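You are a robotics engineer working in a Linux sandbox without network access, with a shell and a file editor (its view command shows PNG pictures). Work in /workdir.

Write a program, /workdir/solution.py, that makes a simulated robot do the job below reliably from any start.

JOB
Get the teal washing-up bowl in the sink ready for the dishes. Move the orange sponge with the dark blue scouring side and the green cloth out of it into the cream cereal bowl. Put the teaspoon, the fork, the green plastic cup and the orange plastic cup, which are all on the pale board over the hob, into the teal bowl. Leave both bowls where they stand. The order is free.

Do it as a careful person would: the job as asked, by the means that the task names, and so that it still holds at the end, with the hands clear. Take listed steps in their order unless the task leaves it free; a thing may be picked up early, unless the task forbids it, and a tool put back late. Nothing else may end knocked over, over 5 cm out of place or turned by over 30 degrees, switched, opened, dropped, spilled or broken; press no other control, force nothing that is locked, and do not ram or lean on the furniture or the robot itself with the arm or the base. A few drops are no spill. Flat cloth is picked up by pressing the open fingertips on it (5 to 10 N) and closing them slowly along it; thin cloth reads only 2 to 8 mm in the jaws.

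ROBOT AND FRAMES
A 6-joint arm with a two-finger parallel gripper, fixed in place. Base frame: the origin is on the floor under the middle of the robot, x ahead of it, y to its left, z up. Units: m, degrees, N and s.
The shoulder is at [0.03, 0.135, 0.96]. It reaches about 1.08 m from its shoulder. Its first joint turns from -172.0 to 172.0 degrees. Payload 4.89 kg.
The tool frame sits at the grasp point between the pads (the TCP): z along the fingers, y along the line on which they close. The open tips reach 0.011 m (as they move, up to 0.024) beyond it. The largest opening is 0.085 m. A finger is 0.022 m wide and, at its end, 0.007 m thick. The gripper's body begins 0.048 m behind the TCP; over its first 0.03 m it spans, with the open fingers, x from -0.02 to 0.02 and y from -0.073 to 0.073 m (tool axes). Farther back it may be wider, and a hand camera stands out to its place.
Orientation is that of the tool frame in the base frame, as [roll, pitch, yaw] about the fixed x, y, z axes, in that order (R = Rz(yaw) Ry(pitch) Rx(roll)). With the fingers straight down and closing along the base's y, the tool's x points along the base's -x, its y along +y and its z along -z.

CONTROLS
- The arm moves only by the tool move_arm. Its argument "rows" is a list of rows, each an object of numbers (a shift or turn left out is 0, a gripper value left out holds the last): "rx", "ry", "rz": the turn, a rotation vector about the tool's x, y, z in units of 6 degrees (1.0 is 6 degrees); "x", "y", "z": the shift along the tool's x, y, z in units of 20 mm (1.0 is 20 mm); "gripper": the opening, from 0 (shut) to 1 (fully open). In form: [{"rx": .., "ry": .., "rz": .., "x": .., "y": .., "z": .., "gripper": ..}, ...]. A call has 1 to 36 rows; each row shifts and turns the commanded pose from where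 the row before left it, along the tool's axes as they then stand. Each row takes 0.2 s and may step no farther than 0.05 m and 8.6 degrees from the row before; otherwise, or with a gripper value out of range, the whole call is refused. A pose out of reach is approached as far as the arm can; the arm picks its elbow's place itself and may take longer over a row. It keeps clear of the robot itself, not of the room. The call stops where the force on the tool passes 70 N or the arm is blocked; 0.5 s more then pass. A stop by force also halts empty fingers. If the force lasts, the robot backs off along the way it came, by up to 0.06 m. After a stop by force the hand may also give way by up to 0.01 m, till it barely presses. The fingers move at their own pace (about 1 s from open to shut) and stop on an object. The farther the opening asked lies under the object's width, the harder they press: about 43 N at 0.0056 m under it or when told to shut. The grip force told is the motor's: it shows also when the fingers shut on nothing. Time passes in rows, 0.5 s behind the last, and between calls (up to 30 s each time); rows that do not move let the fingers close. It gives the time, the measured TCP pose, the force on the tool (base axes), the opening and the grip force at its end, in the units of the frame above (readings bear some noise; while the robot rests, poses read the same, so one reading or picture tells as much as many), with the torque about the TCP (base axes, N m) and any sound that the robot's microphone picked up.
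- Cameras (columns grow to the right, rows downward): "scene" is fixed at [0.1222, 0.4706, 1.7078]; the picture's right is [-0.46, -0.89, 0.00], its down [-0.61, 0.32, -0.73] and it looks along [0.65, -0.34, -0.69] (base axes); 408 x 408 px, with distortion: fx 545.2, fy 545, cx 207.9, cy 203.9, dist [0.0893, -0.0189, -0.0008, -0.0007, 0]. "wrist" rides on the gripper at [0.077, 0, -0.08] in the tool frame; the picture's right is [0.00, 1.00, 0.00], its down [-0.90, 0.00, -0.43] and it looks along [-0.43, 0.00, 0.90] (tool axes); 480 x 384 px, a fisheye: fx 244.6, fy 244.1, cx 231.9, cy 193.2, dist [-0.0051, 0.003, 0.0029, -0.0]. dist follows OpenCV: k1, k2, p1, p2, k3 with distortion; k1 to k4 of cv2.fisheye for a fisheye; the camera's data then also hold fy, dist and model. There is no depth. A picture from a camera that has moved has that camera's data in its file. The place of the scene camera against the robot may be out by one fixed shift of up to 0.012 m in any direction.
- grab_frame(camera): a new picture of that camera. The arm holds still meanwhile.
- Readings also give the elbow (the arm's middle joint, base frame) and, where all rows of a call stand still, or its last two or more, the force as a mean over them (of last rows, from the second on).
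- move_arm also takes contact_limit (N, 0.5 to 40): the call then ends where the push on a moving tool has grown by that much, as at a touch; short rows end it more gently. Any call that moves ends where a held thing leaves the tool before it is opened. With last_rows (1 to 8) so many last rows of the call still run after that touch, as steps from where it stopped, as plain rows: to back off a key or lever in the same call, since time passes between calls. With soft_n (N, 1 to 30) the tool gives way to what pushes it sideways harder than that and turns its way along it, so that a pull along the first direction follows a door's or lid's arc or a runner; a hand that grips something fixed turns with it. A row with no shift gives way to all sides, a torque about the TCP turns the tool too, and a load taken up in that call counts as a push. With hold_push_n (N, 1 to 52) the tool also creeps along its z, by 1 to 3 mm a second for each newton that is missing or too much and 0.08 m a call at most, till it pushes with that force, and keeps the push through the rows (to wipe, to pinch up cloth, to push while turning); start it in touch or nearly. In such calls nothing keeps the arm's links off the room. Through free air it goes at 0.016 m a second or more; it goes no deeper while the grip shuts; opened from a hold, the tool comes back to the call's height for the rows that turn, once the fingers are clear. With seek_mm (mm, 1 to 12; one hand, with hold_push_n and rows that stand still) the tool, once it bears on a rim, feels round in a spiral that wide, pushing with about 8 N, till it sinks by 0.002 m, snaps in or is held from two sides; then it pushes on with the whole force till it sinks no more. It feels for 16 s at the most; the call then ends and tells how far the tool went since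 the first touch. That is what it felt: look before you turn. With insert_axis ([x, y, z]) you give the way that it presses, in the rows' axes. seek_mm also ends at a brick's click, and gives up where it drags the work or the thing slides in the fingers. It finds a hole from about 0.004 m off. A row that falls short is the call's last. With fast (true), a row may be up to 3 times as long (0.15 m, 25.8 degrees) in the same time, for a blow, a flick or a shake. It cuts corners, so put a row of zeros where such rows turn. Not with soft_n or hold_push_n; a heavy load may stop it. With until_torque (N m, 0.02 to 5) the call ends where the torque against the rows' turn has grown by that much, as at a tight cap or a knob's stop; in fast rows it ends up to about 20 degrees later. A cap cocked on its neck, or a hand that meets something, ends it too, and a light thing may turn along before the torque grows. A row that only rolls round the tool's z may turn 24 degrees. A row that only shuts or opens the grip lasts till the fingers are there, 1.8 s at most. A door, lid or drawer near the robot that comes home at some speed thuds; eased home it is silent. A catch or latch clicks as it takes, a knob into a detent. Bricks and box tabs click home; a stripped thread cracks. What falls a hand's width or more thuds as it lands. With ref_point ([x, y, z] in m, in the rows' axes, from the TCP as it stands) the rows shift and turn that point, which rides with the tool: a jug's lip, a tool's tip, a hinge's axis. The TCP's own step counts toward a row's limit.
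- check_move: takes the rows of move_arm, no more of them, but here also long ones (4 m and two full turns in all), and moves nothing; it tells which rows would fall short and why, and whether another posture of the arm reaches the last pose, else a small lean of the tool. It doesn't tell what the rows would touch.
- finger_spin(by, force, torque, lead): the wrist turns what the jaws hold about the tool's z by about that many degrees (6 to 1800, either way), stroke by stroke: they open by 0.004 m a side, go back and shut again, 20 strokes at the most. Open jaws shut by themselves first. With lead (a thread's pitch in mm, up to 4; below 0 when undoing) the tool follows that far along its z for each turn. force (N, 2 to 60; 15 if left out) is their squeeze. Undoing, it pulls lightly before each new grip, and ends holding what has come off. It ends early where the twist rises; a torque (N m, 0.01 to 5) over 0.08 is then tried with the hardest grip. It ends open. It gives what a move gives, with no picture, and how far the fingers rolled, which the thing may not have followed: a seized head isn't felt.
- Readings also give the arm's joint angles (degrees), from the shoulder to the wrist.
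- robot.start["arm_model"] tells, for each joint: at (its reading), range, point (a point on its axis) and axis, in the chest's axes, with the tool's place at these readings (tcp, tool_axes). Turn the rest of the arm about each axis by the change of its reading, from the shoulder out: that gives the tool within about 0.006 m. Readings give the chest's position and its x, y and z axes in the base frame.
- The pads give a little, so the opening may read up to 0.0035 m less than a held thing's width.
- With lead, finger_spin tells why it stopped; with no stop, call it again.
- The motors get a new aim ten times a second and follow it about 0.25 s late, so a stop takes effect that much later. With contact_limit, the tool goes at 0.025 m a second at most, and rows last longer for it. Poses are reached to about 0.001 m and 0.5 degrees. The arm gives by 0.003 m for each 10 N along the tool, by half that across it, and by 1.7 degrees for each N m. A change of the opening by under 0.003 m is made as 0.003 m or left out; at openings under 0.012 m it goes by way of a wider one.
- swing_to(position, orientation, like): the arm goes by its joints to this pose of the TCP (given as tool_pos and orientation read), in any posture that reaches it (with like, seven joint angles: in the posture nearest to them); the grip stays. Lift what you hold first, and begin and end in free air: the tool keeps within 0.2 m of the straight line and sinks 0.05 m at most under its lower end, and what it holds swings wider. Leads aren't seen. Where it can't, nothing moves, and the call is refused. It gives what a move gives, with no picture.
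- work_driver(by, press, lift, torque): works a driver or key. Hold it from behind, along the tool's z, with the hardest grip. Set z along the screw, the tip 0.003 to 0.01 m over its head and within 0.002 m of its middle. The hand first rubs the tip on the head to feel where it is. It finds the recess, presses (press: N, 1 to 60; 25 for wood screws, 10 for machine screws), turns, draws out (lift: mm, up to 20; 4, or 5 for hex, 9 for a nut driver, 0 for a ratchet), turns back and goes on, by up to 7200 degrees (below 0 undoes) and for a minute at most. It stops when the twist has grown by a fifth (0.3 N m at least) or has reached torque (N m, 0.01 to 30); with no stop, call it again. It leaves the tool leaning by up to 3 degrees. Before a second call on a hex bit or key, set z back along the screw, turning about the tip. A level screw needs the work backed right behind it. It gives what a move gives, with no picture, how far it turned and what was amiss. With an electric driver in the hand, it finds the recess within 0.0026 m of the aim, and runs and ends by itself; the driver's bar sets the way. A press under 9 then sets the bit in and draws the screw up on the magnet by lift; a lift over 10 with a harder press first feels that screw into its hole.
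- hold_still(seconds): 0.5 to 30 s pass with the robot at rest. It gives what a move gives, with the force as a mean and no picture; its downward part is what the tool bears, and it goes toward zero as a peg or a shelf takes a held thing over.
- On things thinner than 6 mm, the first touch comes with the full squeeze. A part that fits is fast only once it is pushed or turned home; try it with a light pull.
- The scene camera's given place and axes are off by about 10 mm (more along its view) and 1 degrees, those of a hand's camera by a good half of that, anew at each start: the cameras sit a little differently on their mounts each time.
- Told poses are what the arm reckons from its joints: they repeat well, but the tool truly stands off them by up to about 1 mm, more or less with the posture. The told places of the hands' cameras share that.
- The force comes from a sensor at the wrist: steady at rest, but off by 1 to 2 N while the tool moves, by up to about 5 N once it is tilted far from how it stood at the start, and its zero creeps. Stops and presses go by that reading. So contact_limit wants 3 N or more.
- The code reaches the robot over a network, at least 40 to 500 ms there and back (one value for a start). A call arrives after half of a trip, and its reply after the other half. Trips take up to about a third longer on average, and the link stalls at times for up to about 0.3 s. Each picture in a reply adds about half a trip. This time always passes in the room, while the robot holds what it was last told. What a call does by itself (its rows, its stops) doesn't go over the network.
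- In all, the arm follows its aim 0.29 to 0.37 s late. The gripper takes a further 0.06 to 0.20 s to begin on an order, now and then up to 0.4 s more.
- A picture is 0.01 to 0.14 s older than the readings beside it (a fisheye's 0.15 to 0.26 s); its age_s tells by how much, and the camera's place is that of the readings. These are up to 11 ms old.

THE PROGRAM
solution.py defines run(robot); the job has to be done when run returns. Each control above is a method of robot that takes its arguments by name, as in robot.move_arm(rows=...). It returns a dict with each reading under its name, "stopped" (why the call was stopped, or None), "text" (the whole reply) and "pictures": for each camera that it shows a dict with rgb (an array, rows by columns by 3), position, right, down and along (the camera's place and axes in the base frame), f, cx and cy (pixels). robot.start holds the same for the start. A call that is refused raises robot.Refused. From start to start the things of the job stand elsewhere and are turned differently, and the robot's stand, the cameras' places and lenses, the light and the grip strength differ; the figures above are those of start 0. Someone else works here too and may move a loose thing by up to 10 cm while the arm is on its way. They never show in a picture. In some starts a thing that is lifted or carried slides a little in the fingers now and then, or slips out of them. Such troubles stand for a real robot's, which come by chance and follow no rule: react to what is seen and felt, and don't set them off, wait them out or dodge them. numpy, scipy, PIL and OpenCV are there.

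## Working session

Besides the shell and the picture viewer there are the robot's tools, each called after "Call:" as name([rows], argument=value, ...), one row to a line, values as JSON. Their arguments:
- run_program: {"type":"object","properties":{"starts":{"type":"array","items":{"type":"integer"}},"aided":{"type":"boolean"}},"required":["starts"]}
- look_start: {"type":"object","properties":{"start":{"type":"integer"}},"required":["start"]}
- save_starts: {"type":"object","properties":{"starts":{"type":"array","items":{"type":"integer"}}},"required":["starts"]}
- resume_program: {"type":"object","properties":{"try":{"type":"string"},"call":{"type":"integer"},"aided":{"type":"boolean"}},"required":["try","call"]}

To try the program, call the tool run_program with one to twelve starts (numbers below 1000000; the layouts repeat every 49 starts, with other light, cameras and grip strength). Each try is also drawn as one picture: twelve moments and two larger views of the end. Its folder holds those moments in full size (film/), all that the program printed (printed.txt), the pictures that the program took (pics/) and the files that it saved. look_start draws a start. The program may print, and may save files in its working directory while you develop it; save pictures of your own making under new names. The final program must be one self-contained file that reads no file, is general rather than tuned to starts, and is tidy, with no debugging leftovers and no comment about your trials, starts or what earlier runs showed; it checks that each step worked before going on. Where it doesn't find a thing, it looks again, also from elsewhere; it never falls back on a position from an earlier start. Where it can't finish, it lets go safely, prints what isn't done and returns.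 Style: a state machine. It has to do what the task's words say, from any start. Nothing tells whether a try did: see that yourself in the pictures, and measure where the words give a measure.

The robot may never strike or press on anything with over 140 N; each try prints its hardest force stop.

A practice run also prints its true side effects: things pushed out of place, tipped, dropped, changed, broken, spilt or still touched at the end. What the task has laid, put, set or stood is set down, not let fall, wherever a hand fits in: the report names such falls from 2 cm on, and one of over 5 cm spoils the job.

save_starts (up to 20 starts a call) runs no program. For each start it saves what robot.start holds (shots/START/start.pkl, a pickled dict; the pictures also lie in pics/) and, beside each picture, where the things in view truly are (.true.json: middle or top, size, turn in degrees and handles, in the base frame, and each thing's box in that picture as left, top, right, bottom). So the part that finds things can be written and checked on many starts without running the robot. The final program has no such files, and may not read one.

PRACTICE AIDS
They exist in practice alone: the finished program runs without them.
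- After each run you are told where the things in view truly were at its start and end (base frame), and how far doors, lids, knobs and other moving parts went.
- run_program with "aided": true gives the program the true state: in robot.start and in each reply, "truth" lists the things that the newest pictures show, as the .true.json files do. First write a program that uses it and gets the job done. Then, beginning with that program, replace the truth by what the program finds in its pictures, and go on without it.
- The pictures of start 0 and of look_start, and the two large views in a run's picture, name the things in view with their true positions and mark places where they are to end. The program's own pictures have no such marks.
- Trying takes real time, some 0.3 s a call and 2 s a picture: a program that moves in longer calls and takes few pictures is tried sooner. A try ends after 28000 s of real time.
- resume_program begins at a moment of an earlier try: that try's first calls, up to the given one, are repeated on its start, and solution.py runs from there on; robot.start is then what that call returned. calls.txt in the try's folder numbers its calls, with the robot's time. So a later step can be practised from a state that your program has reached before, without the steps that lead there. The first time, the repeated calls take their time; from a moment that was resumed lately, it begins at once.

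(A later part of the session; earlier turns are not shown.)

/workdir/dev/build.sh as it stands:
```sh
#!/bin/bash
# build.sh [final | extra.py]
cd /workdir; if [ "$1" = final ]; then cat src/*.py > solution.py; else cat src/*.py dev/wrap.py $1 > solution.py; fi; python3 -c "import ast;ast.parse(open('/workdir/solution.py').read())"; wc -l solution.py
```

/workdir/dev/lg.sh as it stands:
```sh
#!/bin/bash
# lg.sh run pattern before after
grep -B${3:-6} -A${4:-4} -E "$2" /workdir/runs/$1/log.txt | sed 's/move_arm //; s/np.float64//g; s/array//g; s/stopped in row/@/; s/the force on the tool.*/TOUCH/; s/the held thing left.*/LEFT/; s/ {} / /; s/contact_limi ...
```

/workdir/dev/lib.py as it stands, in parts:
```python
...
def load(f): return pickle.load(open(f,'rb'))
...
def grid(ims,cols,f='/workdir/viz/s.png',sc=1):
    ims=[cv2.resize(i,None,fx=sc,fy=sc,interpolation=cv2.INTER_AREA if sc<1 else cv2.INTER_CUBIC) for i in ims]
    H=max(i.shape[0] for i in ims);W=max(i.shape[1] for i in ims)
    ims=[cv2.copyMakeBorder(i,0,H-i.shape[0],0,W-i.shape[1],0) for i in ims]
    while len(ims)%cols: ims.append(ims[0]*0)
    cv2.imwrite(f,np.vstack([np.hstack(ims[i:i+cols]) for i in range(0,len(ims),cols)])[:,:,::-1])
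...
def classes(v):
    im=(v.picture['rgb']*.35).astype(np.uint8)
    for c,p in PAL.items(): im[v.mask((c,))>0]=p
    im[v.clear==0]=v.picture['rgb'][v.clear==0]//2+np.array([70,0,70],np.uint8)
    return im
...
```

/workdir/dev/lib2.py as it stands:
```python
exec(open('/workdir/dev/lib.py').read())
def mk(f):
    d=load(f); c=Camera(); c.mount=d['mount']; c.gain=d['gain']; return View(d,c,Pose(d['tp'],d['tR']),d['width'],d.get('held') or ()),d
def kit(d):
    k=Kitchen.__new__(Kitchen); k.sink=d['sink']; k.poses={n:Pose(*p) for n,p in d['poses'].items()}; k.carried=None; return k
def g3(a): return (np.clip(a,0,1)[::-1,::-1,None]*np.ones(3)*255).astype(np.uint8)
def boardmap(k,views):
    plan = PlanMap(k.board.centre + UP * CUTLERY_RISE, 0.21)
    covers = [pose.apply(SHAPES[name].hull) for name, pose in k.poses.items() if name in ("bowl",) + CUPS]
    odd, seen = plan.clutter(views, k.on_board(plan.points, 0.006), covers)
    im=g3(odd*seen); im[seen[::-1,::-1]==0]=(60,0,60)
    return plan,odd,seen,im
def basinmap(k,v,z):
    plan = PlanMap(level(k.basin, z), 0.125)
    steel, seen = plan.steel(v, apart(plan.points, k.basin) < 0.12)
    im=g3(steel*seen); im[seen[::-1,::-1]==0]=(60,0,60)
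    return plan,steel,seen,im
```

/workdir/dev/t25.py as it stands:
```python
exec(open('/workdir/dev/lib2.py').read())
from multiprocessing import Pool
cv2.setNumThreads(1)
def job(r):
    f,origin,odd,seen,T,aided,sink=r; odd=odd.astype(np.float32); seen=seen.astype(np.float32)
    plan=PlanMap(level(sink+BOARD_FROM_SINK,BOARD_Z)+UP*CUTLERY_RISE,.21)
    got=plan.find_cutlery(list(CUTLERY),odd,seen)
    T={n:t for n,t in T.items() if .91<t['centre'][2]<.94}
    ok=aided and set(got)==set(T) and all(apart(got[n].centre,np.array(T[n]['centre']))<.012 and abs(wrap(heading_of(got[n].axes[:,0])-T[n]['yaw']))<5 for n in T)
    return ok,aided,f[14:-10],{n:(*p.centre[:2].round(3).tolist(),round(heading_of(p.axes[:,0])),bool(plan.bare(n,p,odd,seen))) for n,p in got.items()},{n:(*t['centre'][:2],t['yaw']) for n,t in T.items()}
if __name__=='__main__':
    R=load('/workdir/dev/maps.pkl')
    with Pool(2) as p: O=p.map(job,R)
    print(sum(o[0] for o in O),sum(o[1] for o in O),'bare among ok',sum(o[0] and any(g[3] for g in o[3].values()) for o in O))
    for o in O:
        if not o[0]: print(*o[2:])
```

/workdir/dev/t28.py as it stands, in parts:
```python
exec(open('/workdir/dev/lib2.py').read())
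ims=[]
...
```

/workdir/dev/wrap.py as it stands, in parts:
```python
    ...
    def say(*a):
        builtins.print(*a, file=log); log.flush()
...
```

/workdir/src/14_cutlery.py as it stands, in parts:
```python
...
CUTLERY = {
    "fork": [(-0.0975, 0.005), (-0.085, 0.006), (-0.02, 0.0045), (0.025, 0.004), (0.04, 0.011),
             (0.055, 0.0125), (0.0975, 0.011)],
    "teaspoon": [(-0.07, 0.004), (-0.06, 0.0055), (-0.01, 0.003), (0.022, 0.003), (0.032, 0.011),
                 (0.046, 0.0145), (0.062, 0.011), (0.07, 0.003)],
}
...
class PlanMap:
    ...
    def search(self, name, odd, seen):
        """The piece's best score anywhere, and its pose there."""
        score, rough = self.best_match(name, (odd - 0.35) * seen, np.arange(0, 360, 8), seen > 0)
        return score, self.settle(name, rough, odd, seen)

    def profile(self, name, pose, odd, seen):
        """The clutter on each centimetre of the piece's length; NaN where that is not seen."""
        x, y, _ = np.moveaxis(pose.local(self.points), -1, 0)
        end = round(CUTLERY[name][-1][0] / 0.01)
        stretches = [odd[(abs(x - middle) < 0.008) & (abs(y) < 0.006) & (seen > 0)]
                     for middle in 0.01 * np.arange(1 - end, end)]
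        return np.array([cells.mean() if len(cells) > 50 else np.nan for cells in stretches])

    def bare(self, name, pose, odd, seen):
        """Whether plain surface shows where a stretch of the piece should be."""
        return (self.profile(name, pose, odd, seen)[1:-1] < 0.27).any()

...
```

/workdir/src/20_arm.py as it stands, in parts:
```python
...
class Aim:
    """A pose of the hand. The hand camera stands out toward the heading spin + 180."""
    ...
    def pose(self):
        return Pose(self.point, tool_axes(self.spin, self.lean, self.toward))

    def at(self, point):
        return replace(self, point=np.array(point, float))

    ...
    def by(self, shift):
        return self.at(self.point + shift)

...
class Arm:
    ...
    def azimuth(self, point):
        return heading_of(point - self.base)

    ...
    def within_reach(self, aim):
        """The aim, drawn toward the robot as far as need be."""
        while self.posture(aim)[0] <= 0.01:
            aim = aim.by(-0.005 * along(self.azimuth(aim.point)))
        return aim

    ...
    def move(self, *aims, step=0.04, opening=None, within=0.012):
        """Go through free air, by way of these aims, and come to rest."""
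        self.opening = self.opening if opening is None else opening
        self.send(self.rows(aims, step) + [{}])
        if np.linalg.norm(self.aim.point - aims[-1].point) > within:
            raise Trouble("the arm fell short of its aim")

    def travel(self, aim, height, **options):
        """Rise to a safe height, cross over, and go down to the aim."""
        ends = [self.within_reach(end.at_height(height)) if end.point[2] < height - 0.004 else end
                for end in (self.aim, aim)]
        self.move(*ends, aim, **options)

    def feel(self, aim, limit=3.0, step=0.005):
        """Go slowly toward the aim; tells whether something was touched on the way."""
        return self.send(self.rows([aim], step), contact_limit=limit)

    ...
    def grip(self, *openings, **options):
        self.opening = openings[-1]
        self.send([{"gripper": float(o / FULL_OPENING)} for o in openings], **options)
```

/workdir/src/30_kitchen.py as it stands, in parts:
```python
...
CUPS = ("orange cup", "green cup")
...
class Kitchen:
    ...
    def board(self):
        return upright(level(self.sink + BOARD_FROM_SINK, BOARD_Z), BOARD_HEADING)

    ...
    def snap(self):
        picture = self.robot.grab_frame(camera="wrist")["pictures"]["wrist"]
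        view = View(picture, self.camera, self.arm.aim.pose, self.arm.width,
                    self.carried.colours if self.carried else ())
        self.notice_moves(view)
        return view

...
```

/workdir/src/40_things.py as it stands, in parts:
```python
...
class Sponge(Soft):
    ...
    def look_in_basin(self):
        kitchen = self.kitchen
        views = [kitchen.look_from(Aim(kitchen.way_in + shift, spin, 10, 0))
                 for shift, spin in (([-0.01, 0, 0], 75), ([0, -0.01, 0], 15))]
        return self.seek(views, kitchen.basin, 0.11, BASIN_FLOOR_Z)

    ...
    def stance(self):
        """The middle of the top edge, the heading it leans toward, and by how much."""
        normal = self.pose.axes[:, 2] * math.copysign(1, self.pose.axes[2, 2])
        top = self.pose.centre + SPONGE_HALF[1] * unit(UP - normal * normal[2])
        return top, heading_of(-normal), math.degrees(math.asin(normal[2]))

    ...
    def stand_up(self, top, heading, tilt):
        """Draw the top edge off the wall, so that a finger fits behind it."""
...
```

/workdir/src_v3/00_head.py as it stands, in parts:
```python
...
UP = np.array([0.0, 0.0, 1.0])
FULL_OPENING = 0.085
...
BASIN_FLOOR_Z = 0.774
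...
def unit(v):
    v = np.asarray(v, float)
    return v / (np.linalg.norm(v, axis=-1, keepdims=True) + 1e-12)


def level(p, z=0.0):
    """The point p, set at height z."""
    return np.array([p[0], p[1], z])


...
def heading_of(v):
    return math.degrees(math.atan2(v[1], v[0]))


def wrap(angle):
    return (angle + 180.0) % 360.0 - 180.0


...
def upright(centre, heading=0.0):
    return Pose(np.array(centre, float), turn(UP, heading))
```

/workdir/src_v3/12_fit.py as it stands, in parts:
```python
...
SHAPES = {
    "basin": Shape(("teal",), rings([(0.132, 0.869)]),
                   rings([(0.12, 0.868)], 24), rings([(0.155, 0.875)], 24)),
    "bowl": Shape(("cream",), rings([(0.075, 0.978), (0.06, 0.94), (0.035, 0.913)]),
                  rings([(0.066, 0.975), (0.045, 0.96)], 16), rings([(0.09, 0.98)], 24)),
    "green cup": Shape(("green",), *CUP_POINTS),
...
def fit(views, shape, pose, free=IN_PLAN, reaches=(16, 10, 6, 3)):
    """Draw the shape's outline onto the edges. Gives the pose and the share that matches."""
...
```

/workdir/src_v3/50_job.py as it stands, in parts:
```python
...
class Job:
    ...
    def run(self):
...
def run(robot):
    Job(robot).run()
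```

View /workdir/viz/s.png

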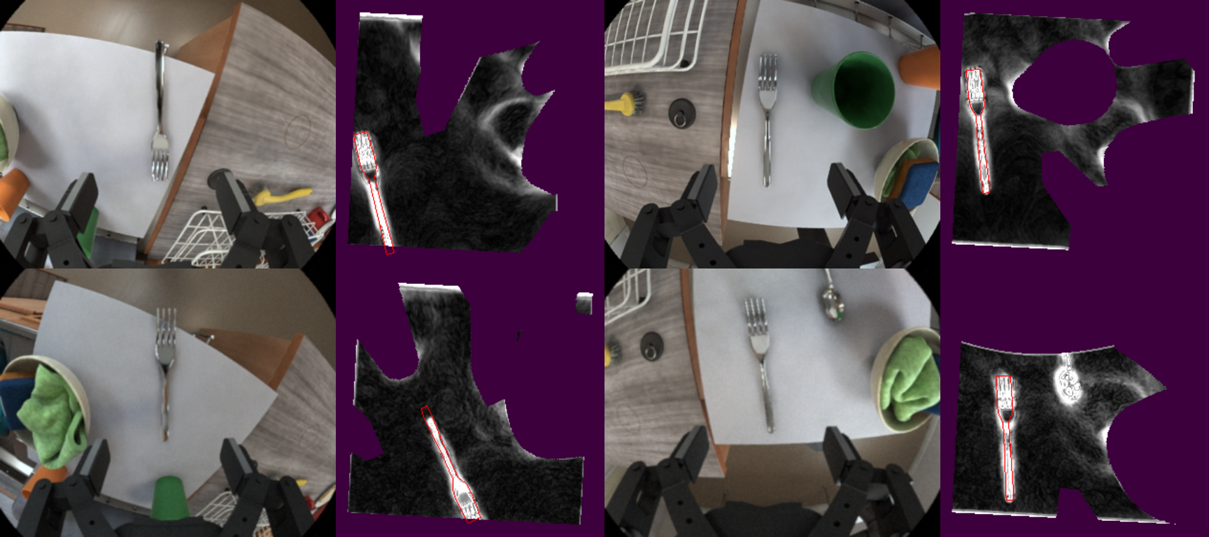

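```bash
cd /workdir && python3 - <<'E'
p='src/14_cutlery.py'
s=open(p).read()
old=s[s.index("        end = round(CUTLERY"):s.index("        return np.array([cells.mean()")]
new='''        on = (abs(y) < np.interp(x, *zip(*CUTLERY[name])) + 0.003) & (seen > 0)
        end = round(CUTLERY[name][-1][0] / 0.01)
        stretches = [odd[on & (abs(x - 0.01 * k) < 0.008)] for k in range(1 - end, end)]
'''
s=s.replace(old,new).replace("[1:-1] < 0.27).any()","[1:-1] < 0.2).any()")
open(p,'w').write(s)
E
sed -i 's/; O=\[\]$/; O=[o for o in O if o[5] is not None]/' dev/t27.py; python3 dev/t27.py; python3 dev/t25.py | awk 'NR==1 || /028_start(199|210)/' | cut -c1-110 | awk '{$1="";print}' | cut -c1-14 | sort | uniq -c;  python3 dev/t25.py | head -1
```

```text
128
good 55 min [0.33, 0.33, 0.35, 0.37, 0.49, 0.49, 0.52, 0.57] err [[ 2.   1. ]
 [ 7.2  3. ]
 [19.   5. ]]
('025_start25/f26', 'for', np.False_, 0.33, 0, array([-9.,  2.]))
('025_start63/f21', 'for', np.False_, 0.33, 0, array([19.,  2.]))
('025_start63/f22', 'for', np.True_, 0.35, 0, array([19.,  2.]))
('019_start63/f40', 'for', np.False_, 0.37, 0, array([19.,  2.]))
('019_start104/f22', 'for', np.False_, 0.49, 0, array([3., 1.]))
019_start63/f46 for False 0.68 6 [ 55. 400.]
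025_start21/f18 tea True 0.07 0 [-31.  51.]
025_start23/f18 tea True 0.1 0 [-47.  31.]
025_start25/f18 tea True 0.07 0 [-64.  61.]
025_start26/f22 for True 0.05 0 [61. 27.]
      1  96 bare among
      7  {'fork': (0.7
     15  {'teaspoon': 
89 96 bare among ok 0
```

```bash
cd /workdir && sed -n '/def settle/,$p' src/14_cutlery.py && cat > dev/x6.py <<'E'


def experiment(job):
    if int(os.getcwd().split('start')[-1]) < 100:
        job.things = job.things[:2] + job.things[4:] + job.things[2:4]
    job.run()
E
dev/build.sh dev/x6.py
```

```text
    def settle(self, name, pose, odd, seen):
        """The best pose near this one. Unseen cells count for more here than in the search."""
        near = np.linalg.norm(self.points - pose.centre, axis=-1) < 0.03
        headings = heading_of(pose.axes[:, 0]) + np.arange(-5, 6)
        return self.best_match(name, (odd - 0.65) * seen, headings, near)[1]

    def search(self, name, odd, seen):
        """The piece's best score anywhere, and its pose there."""
        score, rough = self.best_match(name, (odd - 0.35) * seen, np.arange(0, 360, 8), seen > 0)
        return score, self.settle(name, rough, odd, seen)

    def profile(self, name, pose, odd, seen):
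        """The clutter on each centimetre of the piece's length; NaN where that is not seen."""
        x, y, _ = np.moveaxis(pose.local(self.points), -1, 0)
        on = (abs(y) < np.interp(x, *zip(*CUTLERY[name])) + 0.003) & (seen > 0)
        end = round(CUTLERY[name][-1][0] / 0.01)
        stretches = [odd[on & (abs(x - 0.01 * k) < 0.008)] for k in range(1 - end, end)]
        return np.array([cells.mean() if len(cells) > 50 else np.nan for cells in stretches])

    def bare(self, name, pose, odd, seen):
        """Whether plain surface shows where a stretch of the piece should be."""
        return (self.profile(name, pose, odd, seen)[1:-1] < 0.2).any()

    def beside(self, name, pose):
        """True on the cells that this piece leaves free."""
        local = abs(pose.local(self.points))
        return (local[..., 0] > CUTLERY[name][-1][0] + 0.004) | (local[..., 1] > 0.016)

    def find_cutlery(self, names, odd, seen):
        """Poses of the pieces. Each may claim its clutter first; the deal that explains most wins."""
        deals = []
        for order in itertools.permutations(names):
            left, deal, worth = seen, {}, 0.0
            for name in order:
                score, pose = self.search(name, odd, left)
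                profile = self.profile(name, pose, odd, left)
                if score >= 0.25:
                    deal[name] = pose
                    worth += np.nan_to_num(np.minimum(profile, 0.6) - 0.4, nan=-0.07).sum()
                    left = left * self.beside(name, pose)
            deals.append((worth, deal))
        return max(deals, key=lambda d: d[0])[1]


1547 solution.py
```

Call:
run_program(starts=[199,210,3,14])

```text
start 199: the program ran to its end; ended at 314 s after 141 calls; force stops 0; side effects: none; picture: runs/030_start199/film.png
truly, at the start (base frame, m): scouring sponge middle [0.895, -0.179, 0.819]; cereal bowl middle [0.717, 0.221, 0.946], turned 169.0 degrees; microfibre cloth middle [0.874, -0.088, 0.792], its own corners [[0.818, -0.024, 0.842], [0.789, -0.16, 0.805], [0.925, -0.096, 0.812], [0.947, -0.06, 0.824]], 41% lying open; teaspoon middle [0.86, 0.343, 0.919], turned -175.0 degrees; washing-up bowl middle [0.866, -0.111, 0.824], turned -87.0 degrees; fork middle [0.725, 0.434, 0.923], turned 2.0 degrees; plastic cup middle [0.929, 0.21, 0.962], turned 94.0 degrees; plastic cup middle [0.903, 0.428, 0.962], turned -53.0 degrees
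truly, at the end (base frame, m): scouring sponge middle [0.717, 0.192, 0.975]; cereal bowl middle [0.716, 0.229, 0.946], turned 168.0 degrees; microfibre cloth middle [0.716, 0.256, 0.967], its own corners [[0.71, 0.273, 0.935], [0.696, 0.239, 0.922], [0.758, 0.259, 0.949], [0.75, 0.247, 0.93]], 14% lying open; teaspoon middle [0.864, -0.11, 0.781], turned -80.0 degrees; washing-up bowl middle [0.866, -0.11, 0.824], turned -87.0 degrees; fork middle [0.865, -0.112, 0.817], turned -80.0 degrees; plastic cup middle [0.818, -0.111, 0.824], turned 73.0 degrees; plastic cup middle [0.915, -0.11, 0.824], turned -87.0 degrees
truly, parts that move: flame guard turns from 0 (shut) to 94 (open) degrees: 94 at the start, 94 to 94 on the way, 94 at the end; rear ring knob turns from 0 (shut) to 150 (open) degrees: 0 at the start, 0 to 0 on the way, 0 at the end; front ring knob turns from 0 (shut) to 150 (open) degrees: 0 at the start, 0 to 0 on the way, 0 at the end; large ring knob turns from 0 (shut) to 150 (open) degrees: 0 at the start, 0 to 0 on the way, 0 at the end; folding leaf turns from 0 (shut) to 165 (open) degrees: -0 at the start, -0 to -0 on the way, -0 at the end; sink plug's pull ring turns from 0 (shut) to 180 (open) degrees: -0 at the start, -0 to -0 on the way, -0 at the end; tap spout turns from 0 (shut) to 90 (open) degrees: 0 at the start, 0 to 0 on the way, 0 at the end; hot tap turns from 0 (shut) to 120 (open) degrees: 0 at the start, 0 to 0 on the way, 0 at the end
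The job is done.

start 210: the program ran to its end; ended at 299 s after 152 calls; force stops 0; side effects: none; picture: runs/030_start210/film.png
truly, at the start (base frame, m): scouring sponge middle [0.945, -0.179, 0.819]; cereal bowl middle [0.799, 0.206, 0.946], turned -92.0 degrees; microfibre cloth middle [0.924, -0.088, 0.792], its own corners [[0.868, -0.024, 0.842], [0.839, -0.16, 0.805], [0.975, -0.096, 0.812], [0.997, -0.06, 0.824]], 41% lying open; teaspoon middle [0.965, 0.302, 0.919], turned 176.0 degrees; washing-up bowl middle [0.916, -0.111, 0.824], turned -87.0 degrees; fork middle [0.722, 0.353, 0.923], turned -156.0 degrees; plastic cup middle [0.99, 0.211, 0.962], turned -176.0 degrees; plastic cup middle [0.914, 0.449, 0.962], turned -104.0 degrees
truly, at the end (base frame, m): scouring sponge middle [0.798, 0.177, 0.973]; cereal bowl middle [0.799, 0.211, 0.946], turned -92.0 degrees; microfibre cloth middle [0.814, 0.231, 0.967], its own corners [[0.78, 0.25, 0.934], [0.785, 0.162, 0.941], [0.847, 0.175, 0.955], [0.837, 0.235, 0.934]], 20% lying open; teaspoon middle [0.915, -0.106, 0.781], turned 97.0 degrees; washing-up bowl middle [0.915, -0.106, 0.824], turned -87.0 degrees; fork middle [0.914, -0.101, 0.811], turned 95.0 degrees; plastic cup middle [0.867, -0.107, 0.824], turned 163.0 degrees; plastic cup middle [0.965, -0.106, 0.824], turned -146.0 degrees
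truly, parts that move: flame guard turns from 0 (shut) to 94 (open) degrees: 94 at the start, 94 to 94 on the way, 94 at the end; front ring knob turns from 0 (shut) to 150 (open) degrees: 0 at the start, 0 to 0 on the way, 0 at the end; rear ring knob turns from 0 (shut) to 150 (open) degrees: 0 at the start, 0 to 0 on the way, 0 at the end; folding leaf turns from 0 (shut) to 165 (open) degrees: -0 at the start, -0 to -0 on the way, -0 at the end; large ring knob turns from 0 (shut) to 150 (open) degrees: 0 at the start, 0 to 0 on the way, 0 at the end; sink plug's pull ring turns from 0 (shut) to 180 (open) degrees: -0 at the start, -0 to -0 on the way, -0 at the end; worktop lid turns from 0 (shut) to 97 (open) degrees: 97 at the start, 97 to 97 on the way, 97 at the end; tap spout turns from 0 (shut) to 90 (open) degrees: 0 at the start, 0 to 0 on the way, 0 at the end
GRASP: the green cup is no longer where it was
The job is done.

start 3: the program ran to its end; ended at 462 s after 231 calls; force stops 0; side effects: fork was let fall 4 cm into its place; picture: runs/030_start3/film.png
truly, at the start (base frame, m): scouring sponge middle [0.895, -0.179, 0.819]; cereal bowl middle [0.717, 0.221, 0.946], turned 169.0 degrees; microfibre cloth middle [0.874, -0.088, 0.792], its own corners [[0.818, -0.024, 0.842], [0.789, -0.16, 0.805], [0.925, -0.096, 0.812], [0.947, -0.06, 0.824]], 41% lying open; teaspoon middle [0.86, 0.343, 0.919], turned -175.0 degrees; washing-up bowl middle [0.866, -0.11, 0.824], turned -87.0 degrees; fork middle [0.725, 0.434, 0.923], turned 2.0 degrees; plastic cup middle [0.929, 0.21, 0.962], turned 94.0 degrees; plastic cup middle [0.903, 0.428, 0.962], turned -53.0 degrees
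truly, at the end (base frame, m): scouring sponge middle [0.719, 0.191, 0.974]; cereal bowl middle [0.718, 0.228, 0.946], turned 169.0 degrees; microfibre cloth middle [0.717, 0.246, 0.965], its own corners [[0.69, 0.261, 0.933], [0.694, 0.203, 0.93], [0.767, 0.252, 0.963], [0.745, 0.244, 0.924]], 14% lying open; teaspoon middle [0.861, -0.157, 0.781], turned -10.0 degrees; washing-up bowl middle [0.867, -0.111, 0.824], turned -86.0 degrees; fork middle [0.874, -0.084, 0.815], turned -176.0 degrees; plastic cup middle [0.821, -0.119, 0.824], turned 74.0 degrees; plastic cup middle [0.922, -0.112, 0.824], turned -82.0 degrees
truly, parts that move: flame guard turns from 0 (shut) to 94 (open) degrees: 94 at the start, 94 to 94 on the way, 94 at the end; rear ring knob turns from 0 (shut) to 150 (open) degrees: 0 at the start, 0 to 0 on the way, 0 at the end; front ring knob turns from 0 (shut) to 150 (open) degrees: 0 at the start, 0 to 0 on the way, 0 at the end; folding leaf turns from 0 (shut) to 165 (open) degrees: -0 at the start, -0 to -0 on the way, -0 at the end; large ring knob turns from 0 (shut) to 150 (open) degrees: 0 at the start, 0 to 0 on the way, 0 at the end; tap spout turns from 0 (shut) to 90 (open) degrees: 0 at the start, 0 to 0 on the way, 0 at the end; worktop lid turns from 0 (shut) to 97 (open) degrees: 97 at the start, 97 to 97 on the way, 97 at the end; sink plug's pull ring turns from 0 (shut) to 180 (open) degrees: -0 at the start, -0 to -0 on the way, -0 at the end
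VERIFY: the fork is not seen in its bowl
VERIFY: the fork is not seen in its bowl
VERIFY: the fork is not seen in its bowl
VERIFY: the fork is not seen in its bowl
VERIFY: the fork is not seen in its bowl
VERIFY: the fork is not seen in its bowl
VERIFY: the fork is not seen in its bowl
VERIFY: the fork is not seen in its bowl
VERIFY: the fork is not seen in its bowl
Not done, not seen in its bowl: teaspoon, fork.

start 14: the program ran to its end; ended at 387 s after 183 calls; force stops 0; side effects: teaspoon was let fall 4 cm into its place; picture: runs/030_start14/film.png
truly, at the start (base frame, m): scouring sponge middle [0.945, -0.179, 0.819]; cereal bowl middle [0.799, 0.206, 0.946], turned -92.0 degrees; microfibre cloth middle [0.924, -0.088, 0.792], its own corners [[0.868, -0.024, 0.842], [0.839, -0.16, 0.805], [0.975, -0.096, 0.812], [0.997, -0.06, 0.824]], 41% lying open; teaspoon middle [0.965, 0.302, 0.919], turned 176.0 degrees; washing-up bowl middle [0.916, -0.111, 0.824], turned -87.0 degrees; fork middle [0.722, 0.353, 0.923], turned -156.0 degrees; plastic cup middle [0.99, 0.211, 0.962], turned -176.0 degrees; plastic cup middle [0.914, 0.449, 0.962], turned -104.0 degrees
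truly, at the end (base frame, m): scouring sponge middle [0.799, 0.174, 0.975]; cereal bowl middle [0.799, 0.212, 0.946], turned -92.0 degrees; microfibre cloth middle [0.797, 0.237, 0.967], its own corners [[0.786, 0.26, 0.939], [0.79, 0.225, 0.922], [0.822, 0.257, 0.947], [0.821, 0.241, 0.928]], 15% lying open; teaspoon middle [0.947, -0.067, 0.781], turned 144.0 degrees; washing-up bowl middle [0.921, -0.106, 0.824], turned -84.0 degrees; fork middle [0.909, -0.075, 0.814], turned 178.0 degrees; plastic cup middle [0.872, -0.114, 0.824], turned 162.0 degrees; plastic cup middle [0.961, -0.116, 0.824], turned -137.0 degrees
truly, parts that move: flame guard turns from 0 (shut) to 94 (open) degrees: 94 at the start, 94 to 94 on the way, 94 at the end; front ring knob turns from 0 (shut) to 150 (open) degrees: 0 at the start, 0 to 0 on the way, 0 at the end; rear ring knob turns from 0 (shut) to 150 (open) degrees: 0 at the start, 0 to 0 on the way, 0 at the end; folding leaf turns from 0 (shut) to 165 (open) degrees: -0 at the start, -0 to -0 on the way, -0 at the end; large ring knob turns from 0 (shut) to 150 (open) degrees: 0 at the start, 0 to 0 on the way, 0 at the end; tap spout turns from 0 (shut) to 90 (open) degrees: 0 at the start, 0 to 0 on the way, 0 at the end; sink plug's pull ring turns from 0 (shut) to 180 (open) degrees: -0 at the start, -0 to -0 on the way, -0 at the end; worktop lid turns from 0 (shut) to 97 (open) degrees: 97 at the start, 97 to 97 on the way, 97 at the end
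VERIFY: the fork is not seen in its bowl
VERIFY: the fork is not seen in its bowl
VERIFY: the fork is not seen in its bowl
VERIFY: the fork is not seen in its bowl
VERIFY: the fork is not seen in its bowl
The job is done.
```

```bash
cd /workdir && dev/lg.sh 030_start210 'green cup is no' 4 18 | cut -c1-130; python3 - <<'E'
exec(open('/workdir/dev/lib2.py').read())
import re
L=open('/workdir/runs/030_start210/log.txt').read(); i=L.index('green cup is no'); n=int(re.findall(r'picture (\d+)',L[:i])[-1])
ims=[]
for m in (n,n+2,n+4):
    v,d=mk(f'/workdir/runs/030_start210/f{m:02d}_wrist.pkl'); ims+=[(v.rgb*255).clip(0,255).astype(np.uint8)]; print(m,d['poses'].get('green cup',[None])[0])
    if m==n:
        ims.append(classes(v)); p=upright(d['poses']['green cup'][0]); print(fit([v],SHAPES['green cup'],p))
grid(ims,4,sc=.65)
E
```

```text
94 picture 24 wrist
# Moving the green cup.
95 17 t 207.6 [0.8964, 0.4333, 1.0434] F [0.7, -0.5, -1.5] w 0.085 0.0  
96 picture 25 wrist
# GRASP: the green cup is no longer where it was
97 6 t 209.8 [0.8794, 0.4207, 1.1204] F [1.4, -0.5, -2.2] w 0.085 0.0  
# Moving the green cup.
98 10 t 212.4 [0.8022, 0.1853, 1.14] F [0.7, -0.5, -1.4] w 0.085 0.1  
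99 picture 26 wrist
100 8 t 214.9 [0.8257, 0.3684, 1.1402] F [1.1, -0.5, -1.6] w 0.085 0.1  
101 picture 27 wrist
102 7 t 217.1 [0.6875, 0.3365, 1.1395] F [1.0, -1.1, -1.1] w 0.085 0.0  
103 picture 28 wrist
104 8 t 219.6 [0.81, 0.442, 1.0427] F [1.5, -0.1, -1.3] w 0.085 0.1  
105 picture 29 wrist
106 3 t 221.1 [0.811, 0.4433, 1.0348] F [1.4, -0.1, -1.7] w 0.085 0.1  
107 10 {'cl': 4} t 223.8 [0.8275, 0.4569, 0.9896] F [1.8, -0.7, -1.1] w 0.085 0.1  
108 1 t 225.2 [0.8276, 0.4567, 0.9898] F [1.6, -0.3, -1.2] w 0.0733 11.3  
109 1 t 226.3 [0.8276, 0.4567, 0.9897] F [1.8, -0.2, -1.4] w 0.0733 33.1  
# grip green cup [0.8276 0.4567 0.9897] -141 25 40 pose (([0.8276, 0.4563, 0.962 ]), 0)
110 5 t 227.9 [0.8075, 0.4569, 1.0292] F [1.7, -0.3, -2.3] w 0.0733 33.1  
111 27 t 234.4 [0.8537, -0.0965, 1.0523] F [1.0, -0.3, -1.0] w 0.0725 29.9  
112 picture 30 wrist
25 [0.91451239 0.44728666 0.962     ]
(Pose(centre=array([0.90799253, 0.46332254, 0.962     ]), axes=array([[1., 0., 0.],
       [0., 1., 0.],
       [0., 0., 1.]])), np.float64(0.0))
27 None
29 [0.8281395  0.45661932 0.962     ]
```

View /workdir/viz/s.png

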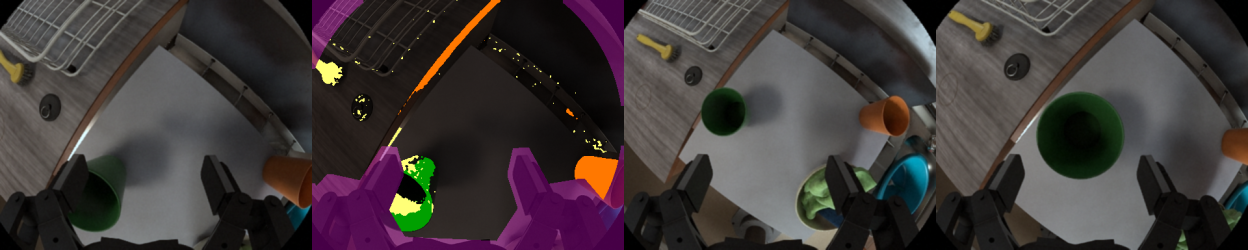

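```bash
cd /workdir && for r in runs/0{18,19,20,21,22,23,24,25,28,30}_start*; do [ -f $r/log.txt ] && awk -v r=$(basename $r) '/^# Moving the/{t=$NF} /^# [A-Z_]+:/{sub(/^# /,""); print r, t, substr($0,1,75)}' $r/log.txt; done | uniq -c | grep -v -E '028_start(199|210)|030_start(3|14) ' | cut -c4-130; ls -d runs/0{18,19,20,21,22,23,24,25,28,30}_start* | wc -l; grep -h -B1 -A6 "left the tool" runs/0{18,19,25}_start*/log.txt | cut -c1-170 | head -30
```

```text
   6 019_start63 teaspoon. GRASP: the teaspoon is no longer where it was
   6 019_start63 fork. VERIFY: the fork is not seen in its bowl
   3 019_start66 cloth. VERIFY: the cloth is not seen in its bowl
   1 019_start89 fork. GRASP: the fork is not in the hand
   2 020_start1 sponge. VERIFY: the sponge is not seen in its bowl
   4 020_start2 sponge. VERIFY: the sponge is not seen in its bowl
   1 025_start21 teaspoon. GRASP: the teaspoon is not in the hand
   1 025_start23 teaspoon. GRASP: the teaspoon is not in the hand
   1 025_start25 teaspoon. GRASP: the teaspoon is not in the hand
   1 025_start26 fork. GRASP: the fork is not in the hand
   2 028_start228 teaspoon. GRASP: the fingers did not reach the board beside the teaspoon
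   1 030_start210 cup. GRASP: the green cup is no longer where it was
50grep: runs/018_start*/log.txt: No such file or directory
```

```bash
cd /workdir && grep -l -E "LEFT|left the tool" runs/*/log.txt runs/*/printed.txt 2>/dev/null | head; python3 - <<'E'
# how the width changes while things are carried
import glob,re
for f in sorted(glob.glob('/workdir/runs/0[12][0-9]_start*/log.txt')+glob.glob('/workdir/runs/03*_start*/log.txt')):
    if re.search('02[67]_',f): continue
    cur=None
    for l in open(f):
        m=re.match(r'# grip (\D+) \[',l)
        if m: cur=[m[1],[]]
        m=re.search(r' w ([\d.]+) ([\d.]+) ?(.*)',l)
        if m and cur:
            w,g=float(m[1]),float(m[2])
            if g<1 or 'left' in m[3]:
                W=cur[1]
                if W and (max(W)-min(W)>.0015 or 'left' in m[3]) and cur[0]!='cloth': print(f[14:-8],cur[0],[round(1000*x,1) for x in W],m[3][:40])
                cur=None
            else: cur[1].append(w)
E
```

```text
runs/016_start0/log.txt
runs/017_start1/log.txt
runs/017_start10/log.txt
runs/017_start12/log.txt
runs/017_start2/log.txt
runs/017_start3/log.txt
runs/017_start5/log.txt
runs/017_start8/log.txt
runs/010_start4/printed.txt
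runs/011_start4/printed.txt
019_start59 sponge [11.3, 11.3, 11.3, 13.1]  
022_start8 sponge [14.0, 14.0, 14.0, 13.6, 36.4]  
023_start15 sponge [12.7, 12.7, 12.7, 12.7, 36.0]  
024_start17 sponge [12.8, 12.8, 12.8, 12.8, 36.0]  
025_start63 green cup [73.2, 71.6, 71.3, 71.3]  
028_start202 sponge [12.4, 12.4, 12.4, 12.4, 36.3]  
028_start206 sponge [12.7, 12.7, 12.7, 12.7, 36.0]  
```

```bash
cd /workdir && for r in 016_start0 017_start1 017_start10 017_start12 017_start2 017_start3 017_start5 017_start8; do echo == $r; grep -B2 -A1 -m1 -E "left the tool" runs/$r/log.txt | cut -c1-140; done; dev/lg.sh 025_start63 'grip green' 0 9 | cut -c1-140;  dev/lg.sh 030_start210 'grip green' 0 9 | cut -c1-140; dev/lg.sh 019_start89 'fork is not in' 6 12 | cut -c1-140
```

```text
== 016_start0
87 move_arm 3 {} t 213.1 [0.7674, 0.4075, 0.9385] F [-0.2, -0.3, -0.3] w 0.0299 0.1  
88 move_arm 1 {} t 214.7 [0.7674, 0.4075, 0.9384] F [0.0, 0.0, -0.4] w 0.008 43.2  
89 move_arm 7 {} t 216.6 [0.7669, 0.4077, 1.0151] F [-0.3, -0.3, -0.5] w 0.0 33.8 stopped in row 7: the held thing left the tool; the comman
# GRASP: stopped in row 7: the held thing left the tool; the commanded pose is now the measured one
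== 017_start1
57 move_arm 2 {} t 135.8 [0.7417, 0.18, 1.0352] F [0.8, 0.0, 0.6] w 0.0331 0.1  
58 move_arm 16 {'contact_limit': 25} t 140.0 [0.7428, 0.1792, 0.9848] F [0.0, -2.2, 14.8] w 0.0356 3.4 stopped in row 16: the force on the t
59 move_arm 6 {} t 141.8 [0.7412, 0.1808, 1.0677] F [0.5, 0.0, -0.2] w 0.0331 0.2 stopped in row 5: the held thing left the tool; the comman
# PLACE: stopped in row 5: the held thing left the tool; the commanded pose is now the measured one
== 017_start10
57 move_arm 2 {} t 129.9 [0.7085, 0.1596, 1.0347] F [0.2, 0.7, -0.2] w 0.0328 0.1  
58 move_arm 15 {'contact_limit': 25} t 133.7 [0.7108, 0.159, 0.9708] F [0.6, -1.0, 22.3] w 0.0364 5.7  
59 move_arm 7 {} t 135.6 [0.7085, 0.1597, 1.0653] F [-0.4, 0.3, -0.4] w 0.0332 0.0 stopped in row 6: the held thing left the tool; the comma
# PLACE: stopped in row 6: the held thing left the tool; the commanded pose is now the measured one
== 017_start12
56 move_arm 2 {} t 146.2 [0.7401, 0.1937, 1.035] F [-0.1, 0.6, 0.6] w 0.0333 0.1  
57 move_arm 16 {'contact_limit': 25} t 150.3 [0.7415, 0.1927, 0.9723] F [0.1, -1.2, 24.1] w 0.038 9.7  
58 move_arm 7 {} t 152.3 [0.7407, 0.1937, 1.0672] F [0.0, 0.1, 0.3] w 0.0333 0.0 stopped in row 7: the held thing left the tool; the command
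# PLACE: stopped in row 7: the held thing left the tool; the commanded pose is now the measured one
== 017_start2
56 move_arm 2 {} t 125.2 [0.673, 0.2439, 1.0353] F [0.0, -0.1, 0.8] w 0.0328 0.0  
57 move_arm 16 {'contact_limit': 25} t 129.3 [0.6753, 0.243, 0.9826] F [0.9, -0.5, 14.5] w 0.0352 3.1 stopped in row 16: the force on the to
58 move_arm 6 {} t 130.9 [0.6726, 0.2441, 1.0685] F [0.8, -0.7, -0.2] w 0.0424 0.0 stopped in row 5: the held thing left the tool; the comma
# PLACE: stopped in row 5: the held thing left the tool; the commanded pose is now the measured one
== 017_start3
56 move_arm 2 {} t 134.8 [0.7173, 0.2191, 1.035] F [0.2, -0.1, 0.8] w 0.0332 0.1  
57 move_arm 16 {'contact_limit': 25} t 139.6 [0.7184, 0.2194, 0.9709] F [-0.9, -0.5, 22.6] w 0.0372 7.0  
58 move_arm 7 {} t 141.4 [0.7184, 0.22, 1.0601] F [0.3, 0.1, -0.7] w 0.0323 0.0 stopped in row 6: the held thing left the tool; the commande
# PLACE: stopped in row 6: the held thing left the tool; the commanded pose is now the measured one
== 017_start5
57 move_arm 2 {} t 156.7 [0.7418, 0.1801, 1.0346] F [-0.1, -0.1, 1.0] w 0.0329 0.0  
58 move_arm 15 {'contact_limit': 25} t 161.7 [0.7428, 0.1782, 0.9771] F [-0.1, -2.6, 15.7] w 0.0348 3.0 stopped in row 15: the force on the 
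59 move_arm 7 {} t 163.8 [0.7412, 0.1807, 1.0531] F [-0.1, 0.2, 0.2] w 0.0333 0.2 stopped in row 5: the held thing left the tool; the comman
# PLACE: stopped in row 5: the held thing left the tool; the commanded pose is now the measured one
== 017_start8
56 move_arm 2 {} t 125.5 [0.6698, 0.1889, 1.0351] F [0.4, -0.1, 0.2] w 0.0328 0.0  
57 move_arm 16 {'contact_limit': 25} t 129.4 [0.6712, 0.1891, 0.9825] F [0.1, 1.8, 15.1] w 0.0348 2.8 stopped in row 16: the force on the to
58 move_arm 6 {} t 130.9 [0.6692, 0.188, 1.0694] F [0.4, 0.3, 0.1] w 0.0328 0.0 stopped in row 5: the held thing left the tool; the commande
# PLACE: stopped in row 5: the held thing left the tool; the commanded pose is now the measured one
# grip green cup [0.9129 0.4482 0.9909] -144 25 35 pose (([0.9126, 0.4483, 0.962 ]), 0)
106 5 t 243.4 [0.8925, 0.448, 1.0309] F [0.8, 0.3, -0.3] w 0.0732 22.2  
107 26 t 250.3 [0.8548, -0.0956, 1.0493] F [0.4, 0.5, -1.0] w 0.0716 13.2  
108 picture 26 wrist | cup [0.86, -0.097, 1.021] -133.0 1
109 11 t 253.4 [0.9619, -0.106, 0.9025] F [-0.3, 0.7, -0.6] w 0.0713 12.8  
110 13 {'cl': 3.0} t 256.5 [0.9621, -0.1053, 0.852] F [0.4, 0.4, -0.8] w 0.0713 12.7 @ 12: TOUCH
111 1 t 257.8 [0.9622, -0.1055, 0.8532] F [0.4, 0.6, -0.6] w 0.0853 0.3  
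112 11 t 260.7 [0.9358, -0.1049, 0.976] F [-0.1, 0.6, -0.7] w 0.0853 0.1  
113 8 t 263.1 [0.8475, -0.0961, 1.081] F [0.5, 0.6, -0.2] w 0.0853 0.0  
114 picture 27 wrist | cup [0.968, -0.108, 0.824] -130.0 0
# grip green cup [0.8276 0.4567 0.9897] -141 25 40 pose (([0.8276, 0.4563, 0.962 ]), 0)
110 5 t 227.9 [0.8075, 0.4569, 1.0292] F [1.7, -0.3, -2.3] w 0.0733 33.1  
111 27 t 234.4 [0.8537, -0.0965, 1.0523] F [1.0, -0.3, -1.0] w 0.0725 29.9  
112 picture 30 wrist
113 12 t 237.6 [0.9637, -0.1065, 0.9017] F [1.6, -1.3, -1.0] w 0.0725 30.0  
114 14 {'cl': 3.0} t 240.8 [0.9644, -0.1056, 0.8501] F [2.0, -1.2, -0.8] w 0.0725 30.3 @ 13: TOUCH
115 1 t 242.1 [0.9644, -0.1056, 0.8501] F [2.0, -0.9, -0.7] w 0.085 0.0  
116 11 t 244.9 [0.9392, -0.1058, 0.9746] F [1.2, -1.6, -1.3] w 0.085 0.1  
117 8 t 247.2 [0.8496, -0.0972, 1.08] F [1.3, -0.9, -1.4] w 0.085 0.0  
118 picture 31 wrist
87 5 t 216.6 [0.7, 0.5014, 1.0062] F [0.2, 0.1, 0.2] w 0.0237 0.0  
88 3 t 218.0 [0.6991, 0.502, 0.961] F [-0.3, -0.4, 0.0] w 0.0237 0.0  
89 7 {'cl': 3.0} t 220.2 [0.6991, 0.502, 0.9357] F [0.5, 0.1, 0.9] w 0.0237 0.0 @ 7: TOUCH
90 2 t 221.5 [0.699, 0.502, 0.9377] F [0.1, 0.2, -0.3] w 0.0237 0.2  
91 1 t 223.2 [0.6991, 0.5021, 0.9377] F [-0.3, -0.5, -0.4] w 0.0 18.1  
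# grip fork [0.6991 0.5021 0.9377] -1 0 63 pose (([0.6943, 0.5018, 0.919 ]), -1)
# GRASP: the fork is not in the hand
92 11 t 226.3 [0.6956, 0.4988, 1.1197] F [-0.4, 0.2, -0.4] w 0.0 17.9  
# Moving the fork.
93 26 t 233.6 [0.7014, 0.1861, 1.1411] F [0.7, -0.2, -0.3] w 0.0851 0.1  
94 picture 23 wrist | fork [0.668, 0.421, 0.923] -10.0 0
95 8 t 236.6 [0.7262, 0.3693, 1.1403] F [1.2, -2.1, -0.1] w 0.0851 0.1  
96 picture 24 wrist
97 7 t 239.4 [0.5882, 0.3367, 1.1404] F [1.1, -1.4, 0.1] w 0.0851 0.0  
98 picture 25 wrist
99 23 t 245.9 [0.6746, 0.4232, 1.0499] F [-0.1, -0.7, -0.4] w 0.0851 0.0  
100 picture 26 wrist
101 5 t 249.4 [0.6756, 0.4237, 1.0061] F [0.0, -0.3, 0.1] w 0.0244 0.0  
102 3 t 250.9 [0.6749, 0.4231, 0.9606] F [0.3, -0.5, -0.4] w 0.0244 0.0  
```

```bash
cd /workdir && python3 - <<'E'
import glob,re
for f in sorted(glob.glob('/workdir/runs/02[58]_start*/log.txt')+glob.glob('/workdir/runs/03*_start*/log.txt')):
    L=open(f).read().split('\n'); o=[]
    for i,l in enumerate(L):
        m=re.match(r'# grip (\D+) \[',l)
        if m:
            a=[re.search(r' w ([\d.]+) ([\d.]+)',x) for x in L[i-1:i+4]]; a=[x for x in a if x]
            o.append(f"{m[1][:3]} {1000*float(a[0][1]):.1f}/{float(a[0][2]):.0f}>{1000*float(a[-1][1]):.1f}/{float(a[-1][2]):.0f}")
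    print(f[14:-8],*o[:7],sep=' | ')
E
```

```text
025_start21 | clo 8.1/21>7.6/20 | spo 11.9/14>11.9/14 | tea 0.0/32>0.0/32 | tea 5.9/42>5.9/42 | for 7.6/44>7.6/43 | gre 72.4/28>72.4/28 | ora 72.1/24>72.1/24
025_start23 | clo 8.1/18>7.5/17 | spo 12.0/14>12.0/13 | tea 0.0/25>0.0/25 | tea 6.5/29>6.5/29 | for 7.5/31>7.3/31 | gre 72.0/18>71.2/16 | ora 72.3/26>72.3/25
025_start24 | clo 7.1/18>6.9/16 | spo 11.6/14>11.6/15 | tea 6.4/35>6.4/35 | for 7.1/37>7.1/37 | gre 72.4/34>72.4/35 | ora 72.8/35>72.8/34
025_start25 | clo 8.4/13>8.0/13 | spo 12.4/12>12.4/12 | tea 0.0/31>0.0/31 | tea 6.0/35>6.0/36 | for 7.2/38>7.2/37 | gre 72.4/21>72.0/19 | ora 71.2/17>71.2/16
025_start26 | clo 7.2/10>6.8/8 | spo 12.7/12>12.7/12 | tea 6.0/36>6.0/35 | for 0.0/28>0.0/28 | for 7.5/37>7.5/38 | gre 72.4/20>72.4/20 | ora 72.0/20>72.0/20
025_start32 | clo 7.5/16>7.2/14 | spo 12.3/13>12.3/14 | tea 6.0/43>6.0/43 | for 7.5/45>7.5/45 | gre 72.3/25>72.3/25 | ora 72.0/20>72.0/20
025_start63 | clo 7.3/10>6.5/8 | spo 12.7/11>12.7/12 | tea 5.9/22>5.9/23 | for 8.4/24>8.4/24 | gre 73.2/22>71.6/13 | ora 72.4/14>71.6/13
025_start89 | clo 7.8/21>7.0/20 | spo 13.7/10>13.7/11 | tea 5.9/20>5.9/20 | for 9.2/22>8.1/22 | gre 71.0/12>71.0/11 | ora 72.2/14>71.8/11
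028_start199 | clo 6.4/14>6.0/12 | spo 11.6/14>11.6/14 | tea 7.6/36>7.6/36 | gre 72.8/27>72.8/28 | ora 72.0/20>72.0/19
028_start202 | clo 8.5/17>8.0/15 | spo 12.4/13>12.4/13 | tea 6.0/38>6.0/38 | for 7.6/39>7.1/40 | gre 72.5/25>71.5/22 | ora 72.9/26>72.5/22
028_start206 | clo 7.5/17>7.3/16 | spo 12.7/12>12.7/12 | tea 6.0/26>6.0/25 | for 13.5/26>8.0/26 | gre 72.7/25>72.7/26 | ora 72.5/23>72.5/23
028_start210 | clo 7.4/23>6.6/20 | spo 12.1/14>12.1/14 | for 8.6/34>8.6/34 | gre 73.7/33>73.7/32 | ora 72.9/33>72.5/29 | for 7.0/34>7.0/33 | for 7.0/34>7.0/34
028_start218 | clo 6.8/31>6.5/31 | spo 12.7/13>12.7/12 | tea 5.9/28>5.9/29 | for 16.4/31>6.5/30 | gre 71.9/16>71.9/17 | ora 72.5/20>72.5/20
028_start228 | clo 8.8/11>8.5/10 | spo 13.6/11>13.6/11 | tea 6.1/28>6.1/27 | for 8.5/29>8.5/29 | gre 72.4/16>72.1/14 | ora 71.7/13>71.7/13
028_start236 | clo 8.1/17>7.8/16 | spo 11.5/14>11.5/15 | tea 5.9/36>5.9/36 | for 7.0/38>7.0/38 | gre 72.2/24>71.8/24 | ora 72.2/22>71.8/20
028_start243 | clo 8.0/17>7.6/15 | spo 12.2/13>12.2/14 | tea 6.1/38>6.1/37 | for 7.6/40>7.6/40 | gre 72.6/22>72.6/22 | ora 72.6/22>72.6/22
030_start14 | clo 7.6/11>7.1/9 | spo 11.6/15>11.6/15 | gre 72.4/29>72.4/29 | ora 72.4/24>72.4/24 | tea 6.0/43>6.0/43 | for 8.4/45>8.4/44
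030_start199 | clo 7.2/11>6.0/9 | spo 12.4/12>12.4/12 | tea 6.0/35>6.0/34 | for 7.2/36>7.2/36 | gre 72.8/28>72.8/28 | ora 72.0/22>72.0/22
030_start210 | clo 7.4/21>6.6/18 | spo 12.5/14>12.5/15 | tea 5.9/32>5.9/32 | for 8.2/34>8.2/34 | gre 73.3/33>72.5/30 | ora 73.3/33>73.3/32
030_start3 | clo 7.1/9>6.3/6 | spo 13.7/11>13.7/11 | gre 72.9/19>72.0/17 | ora 72.0/15>71.6/15 | tea 6.1/27>6.1/27 | for 7.6/29>7.1/29
```

```bash
cd /workdir && python3 -c "
import json;d=json.load(open('shots/0/pics/000_scene.true.json'));print([t for t in (d if isinstance(d,list) else d.get('things',d)) if 'sponge' in str(t)])" 2>&1 | cut -c1-400; cat > dev/x7.py <<'E'


def experiment(job):
    V = int(os.getcwd().split('start')[-1]) % 4
    say('# variant', V)
    T = {t.name: t for t in job.things}
    k, arm = job.kitchen, job.arm
    if V < 2:
        victim = T[CUPS[V]]
        job.things = [T['cloth'], T['sponge'], victim]
        old, first = victim.find, [True]
        def find():
            if first[0]:
                first[0] = False
                c = victim.pose.centre; d = unit(level(k.board.centre + [-0.03, 0.05, 0] - c))
                a = Aim(level(c - 0.06 * d, 1.022), arm.azimuth(c) - 170, 20, arm.azimuth(c))
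                arm.travel(arm.within_reach(a.by(UP * .03)), 1.1, opening=0.0); arm.move(a); arm.move(a.by(0.06 * d), step=.01); arm.move(a.by(0.06 * d + UP * .06))
                k.snap(); say('#T', [(t['centre'], t.get('tilt'), t.get('yaw')) for t in job.box['truth'] if 'cup' in t['name']])
            return old()
        victim.find = find
    else:
        s = T['sponge']; job.things = [T['cloth'], s]
        def grasp():
            top, heading, tilt = s.stance()
            s.stand_up(top, heading, 70); s.look_in_basin()
            for n in range(3):
                top, heading, tilt = s.stance()
                say('# tilt', tilt, s.pose.centre, [t for t in job.box['truth'] if 'sponge' in t['name']])
                if tilt < 60:
                    s.stand_up(top, heading, 60); s.look_in_basin(); continue
                h = min((heading_of(s.pose.axes[:, 0]) + q for q in (0, 90, 180, 270)), key=lambda h: abs(wrap(h - (0, 80)[n % 2])))
                aim = Aim(level(s.pose.centre, BASIN_FLOOR_Z + 0.02), h, 0, 0)
                arm.move(aim.at(k.way_in), aim.by(UP * .1), aim.by(UP * .04), opening=FULL_OPENING)
                arm.feel(aim, 15); arm.grip(0.07); arm.move(arm.aim.by(UP * .03), step=.01)
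                k.snap(); say('#T held', [t['centre'] for t in job.box['truth'] if 'sponge' in t['name']])
                arm.grip(FULL_OPENING, FULL_OPENING, FULL_OPENING)
                k.snap(); say('#T open', [t['centre'] for t in job.box['truth'] if 'sponge' in t['name']])
                arm.move(aim.at(k.way_in)); s.look_in_basin()
            raise SystemError('end')
        s.grasp = grasp
    job.run()
E
dev/build.sh dev/x7.py
```

```text
[{'name': 'scouring sponge', 'centre': [0.845, -0.229, 0.819], 'corners': [[0.891, -0.234, 0.855], [0.872, -0.194, 0.783], [0.8, -0.223, 0.781], [0.818, -0.266, 0.854]], 'top_z': 0.863, 'box': [309, 171, 350, 212]}]
1582 solution.py
```

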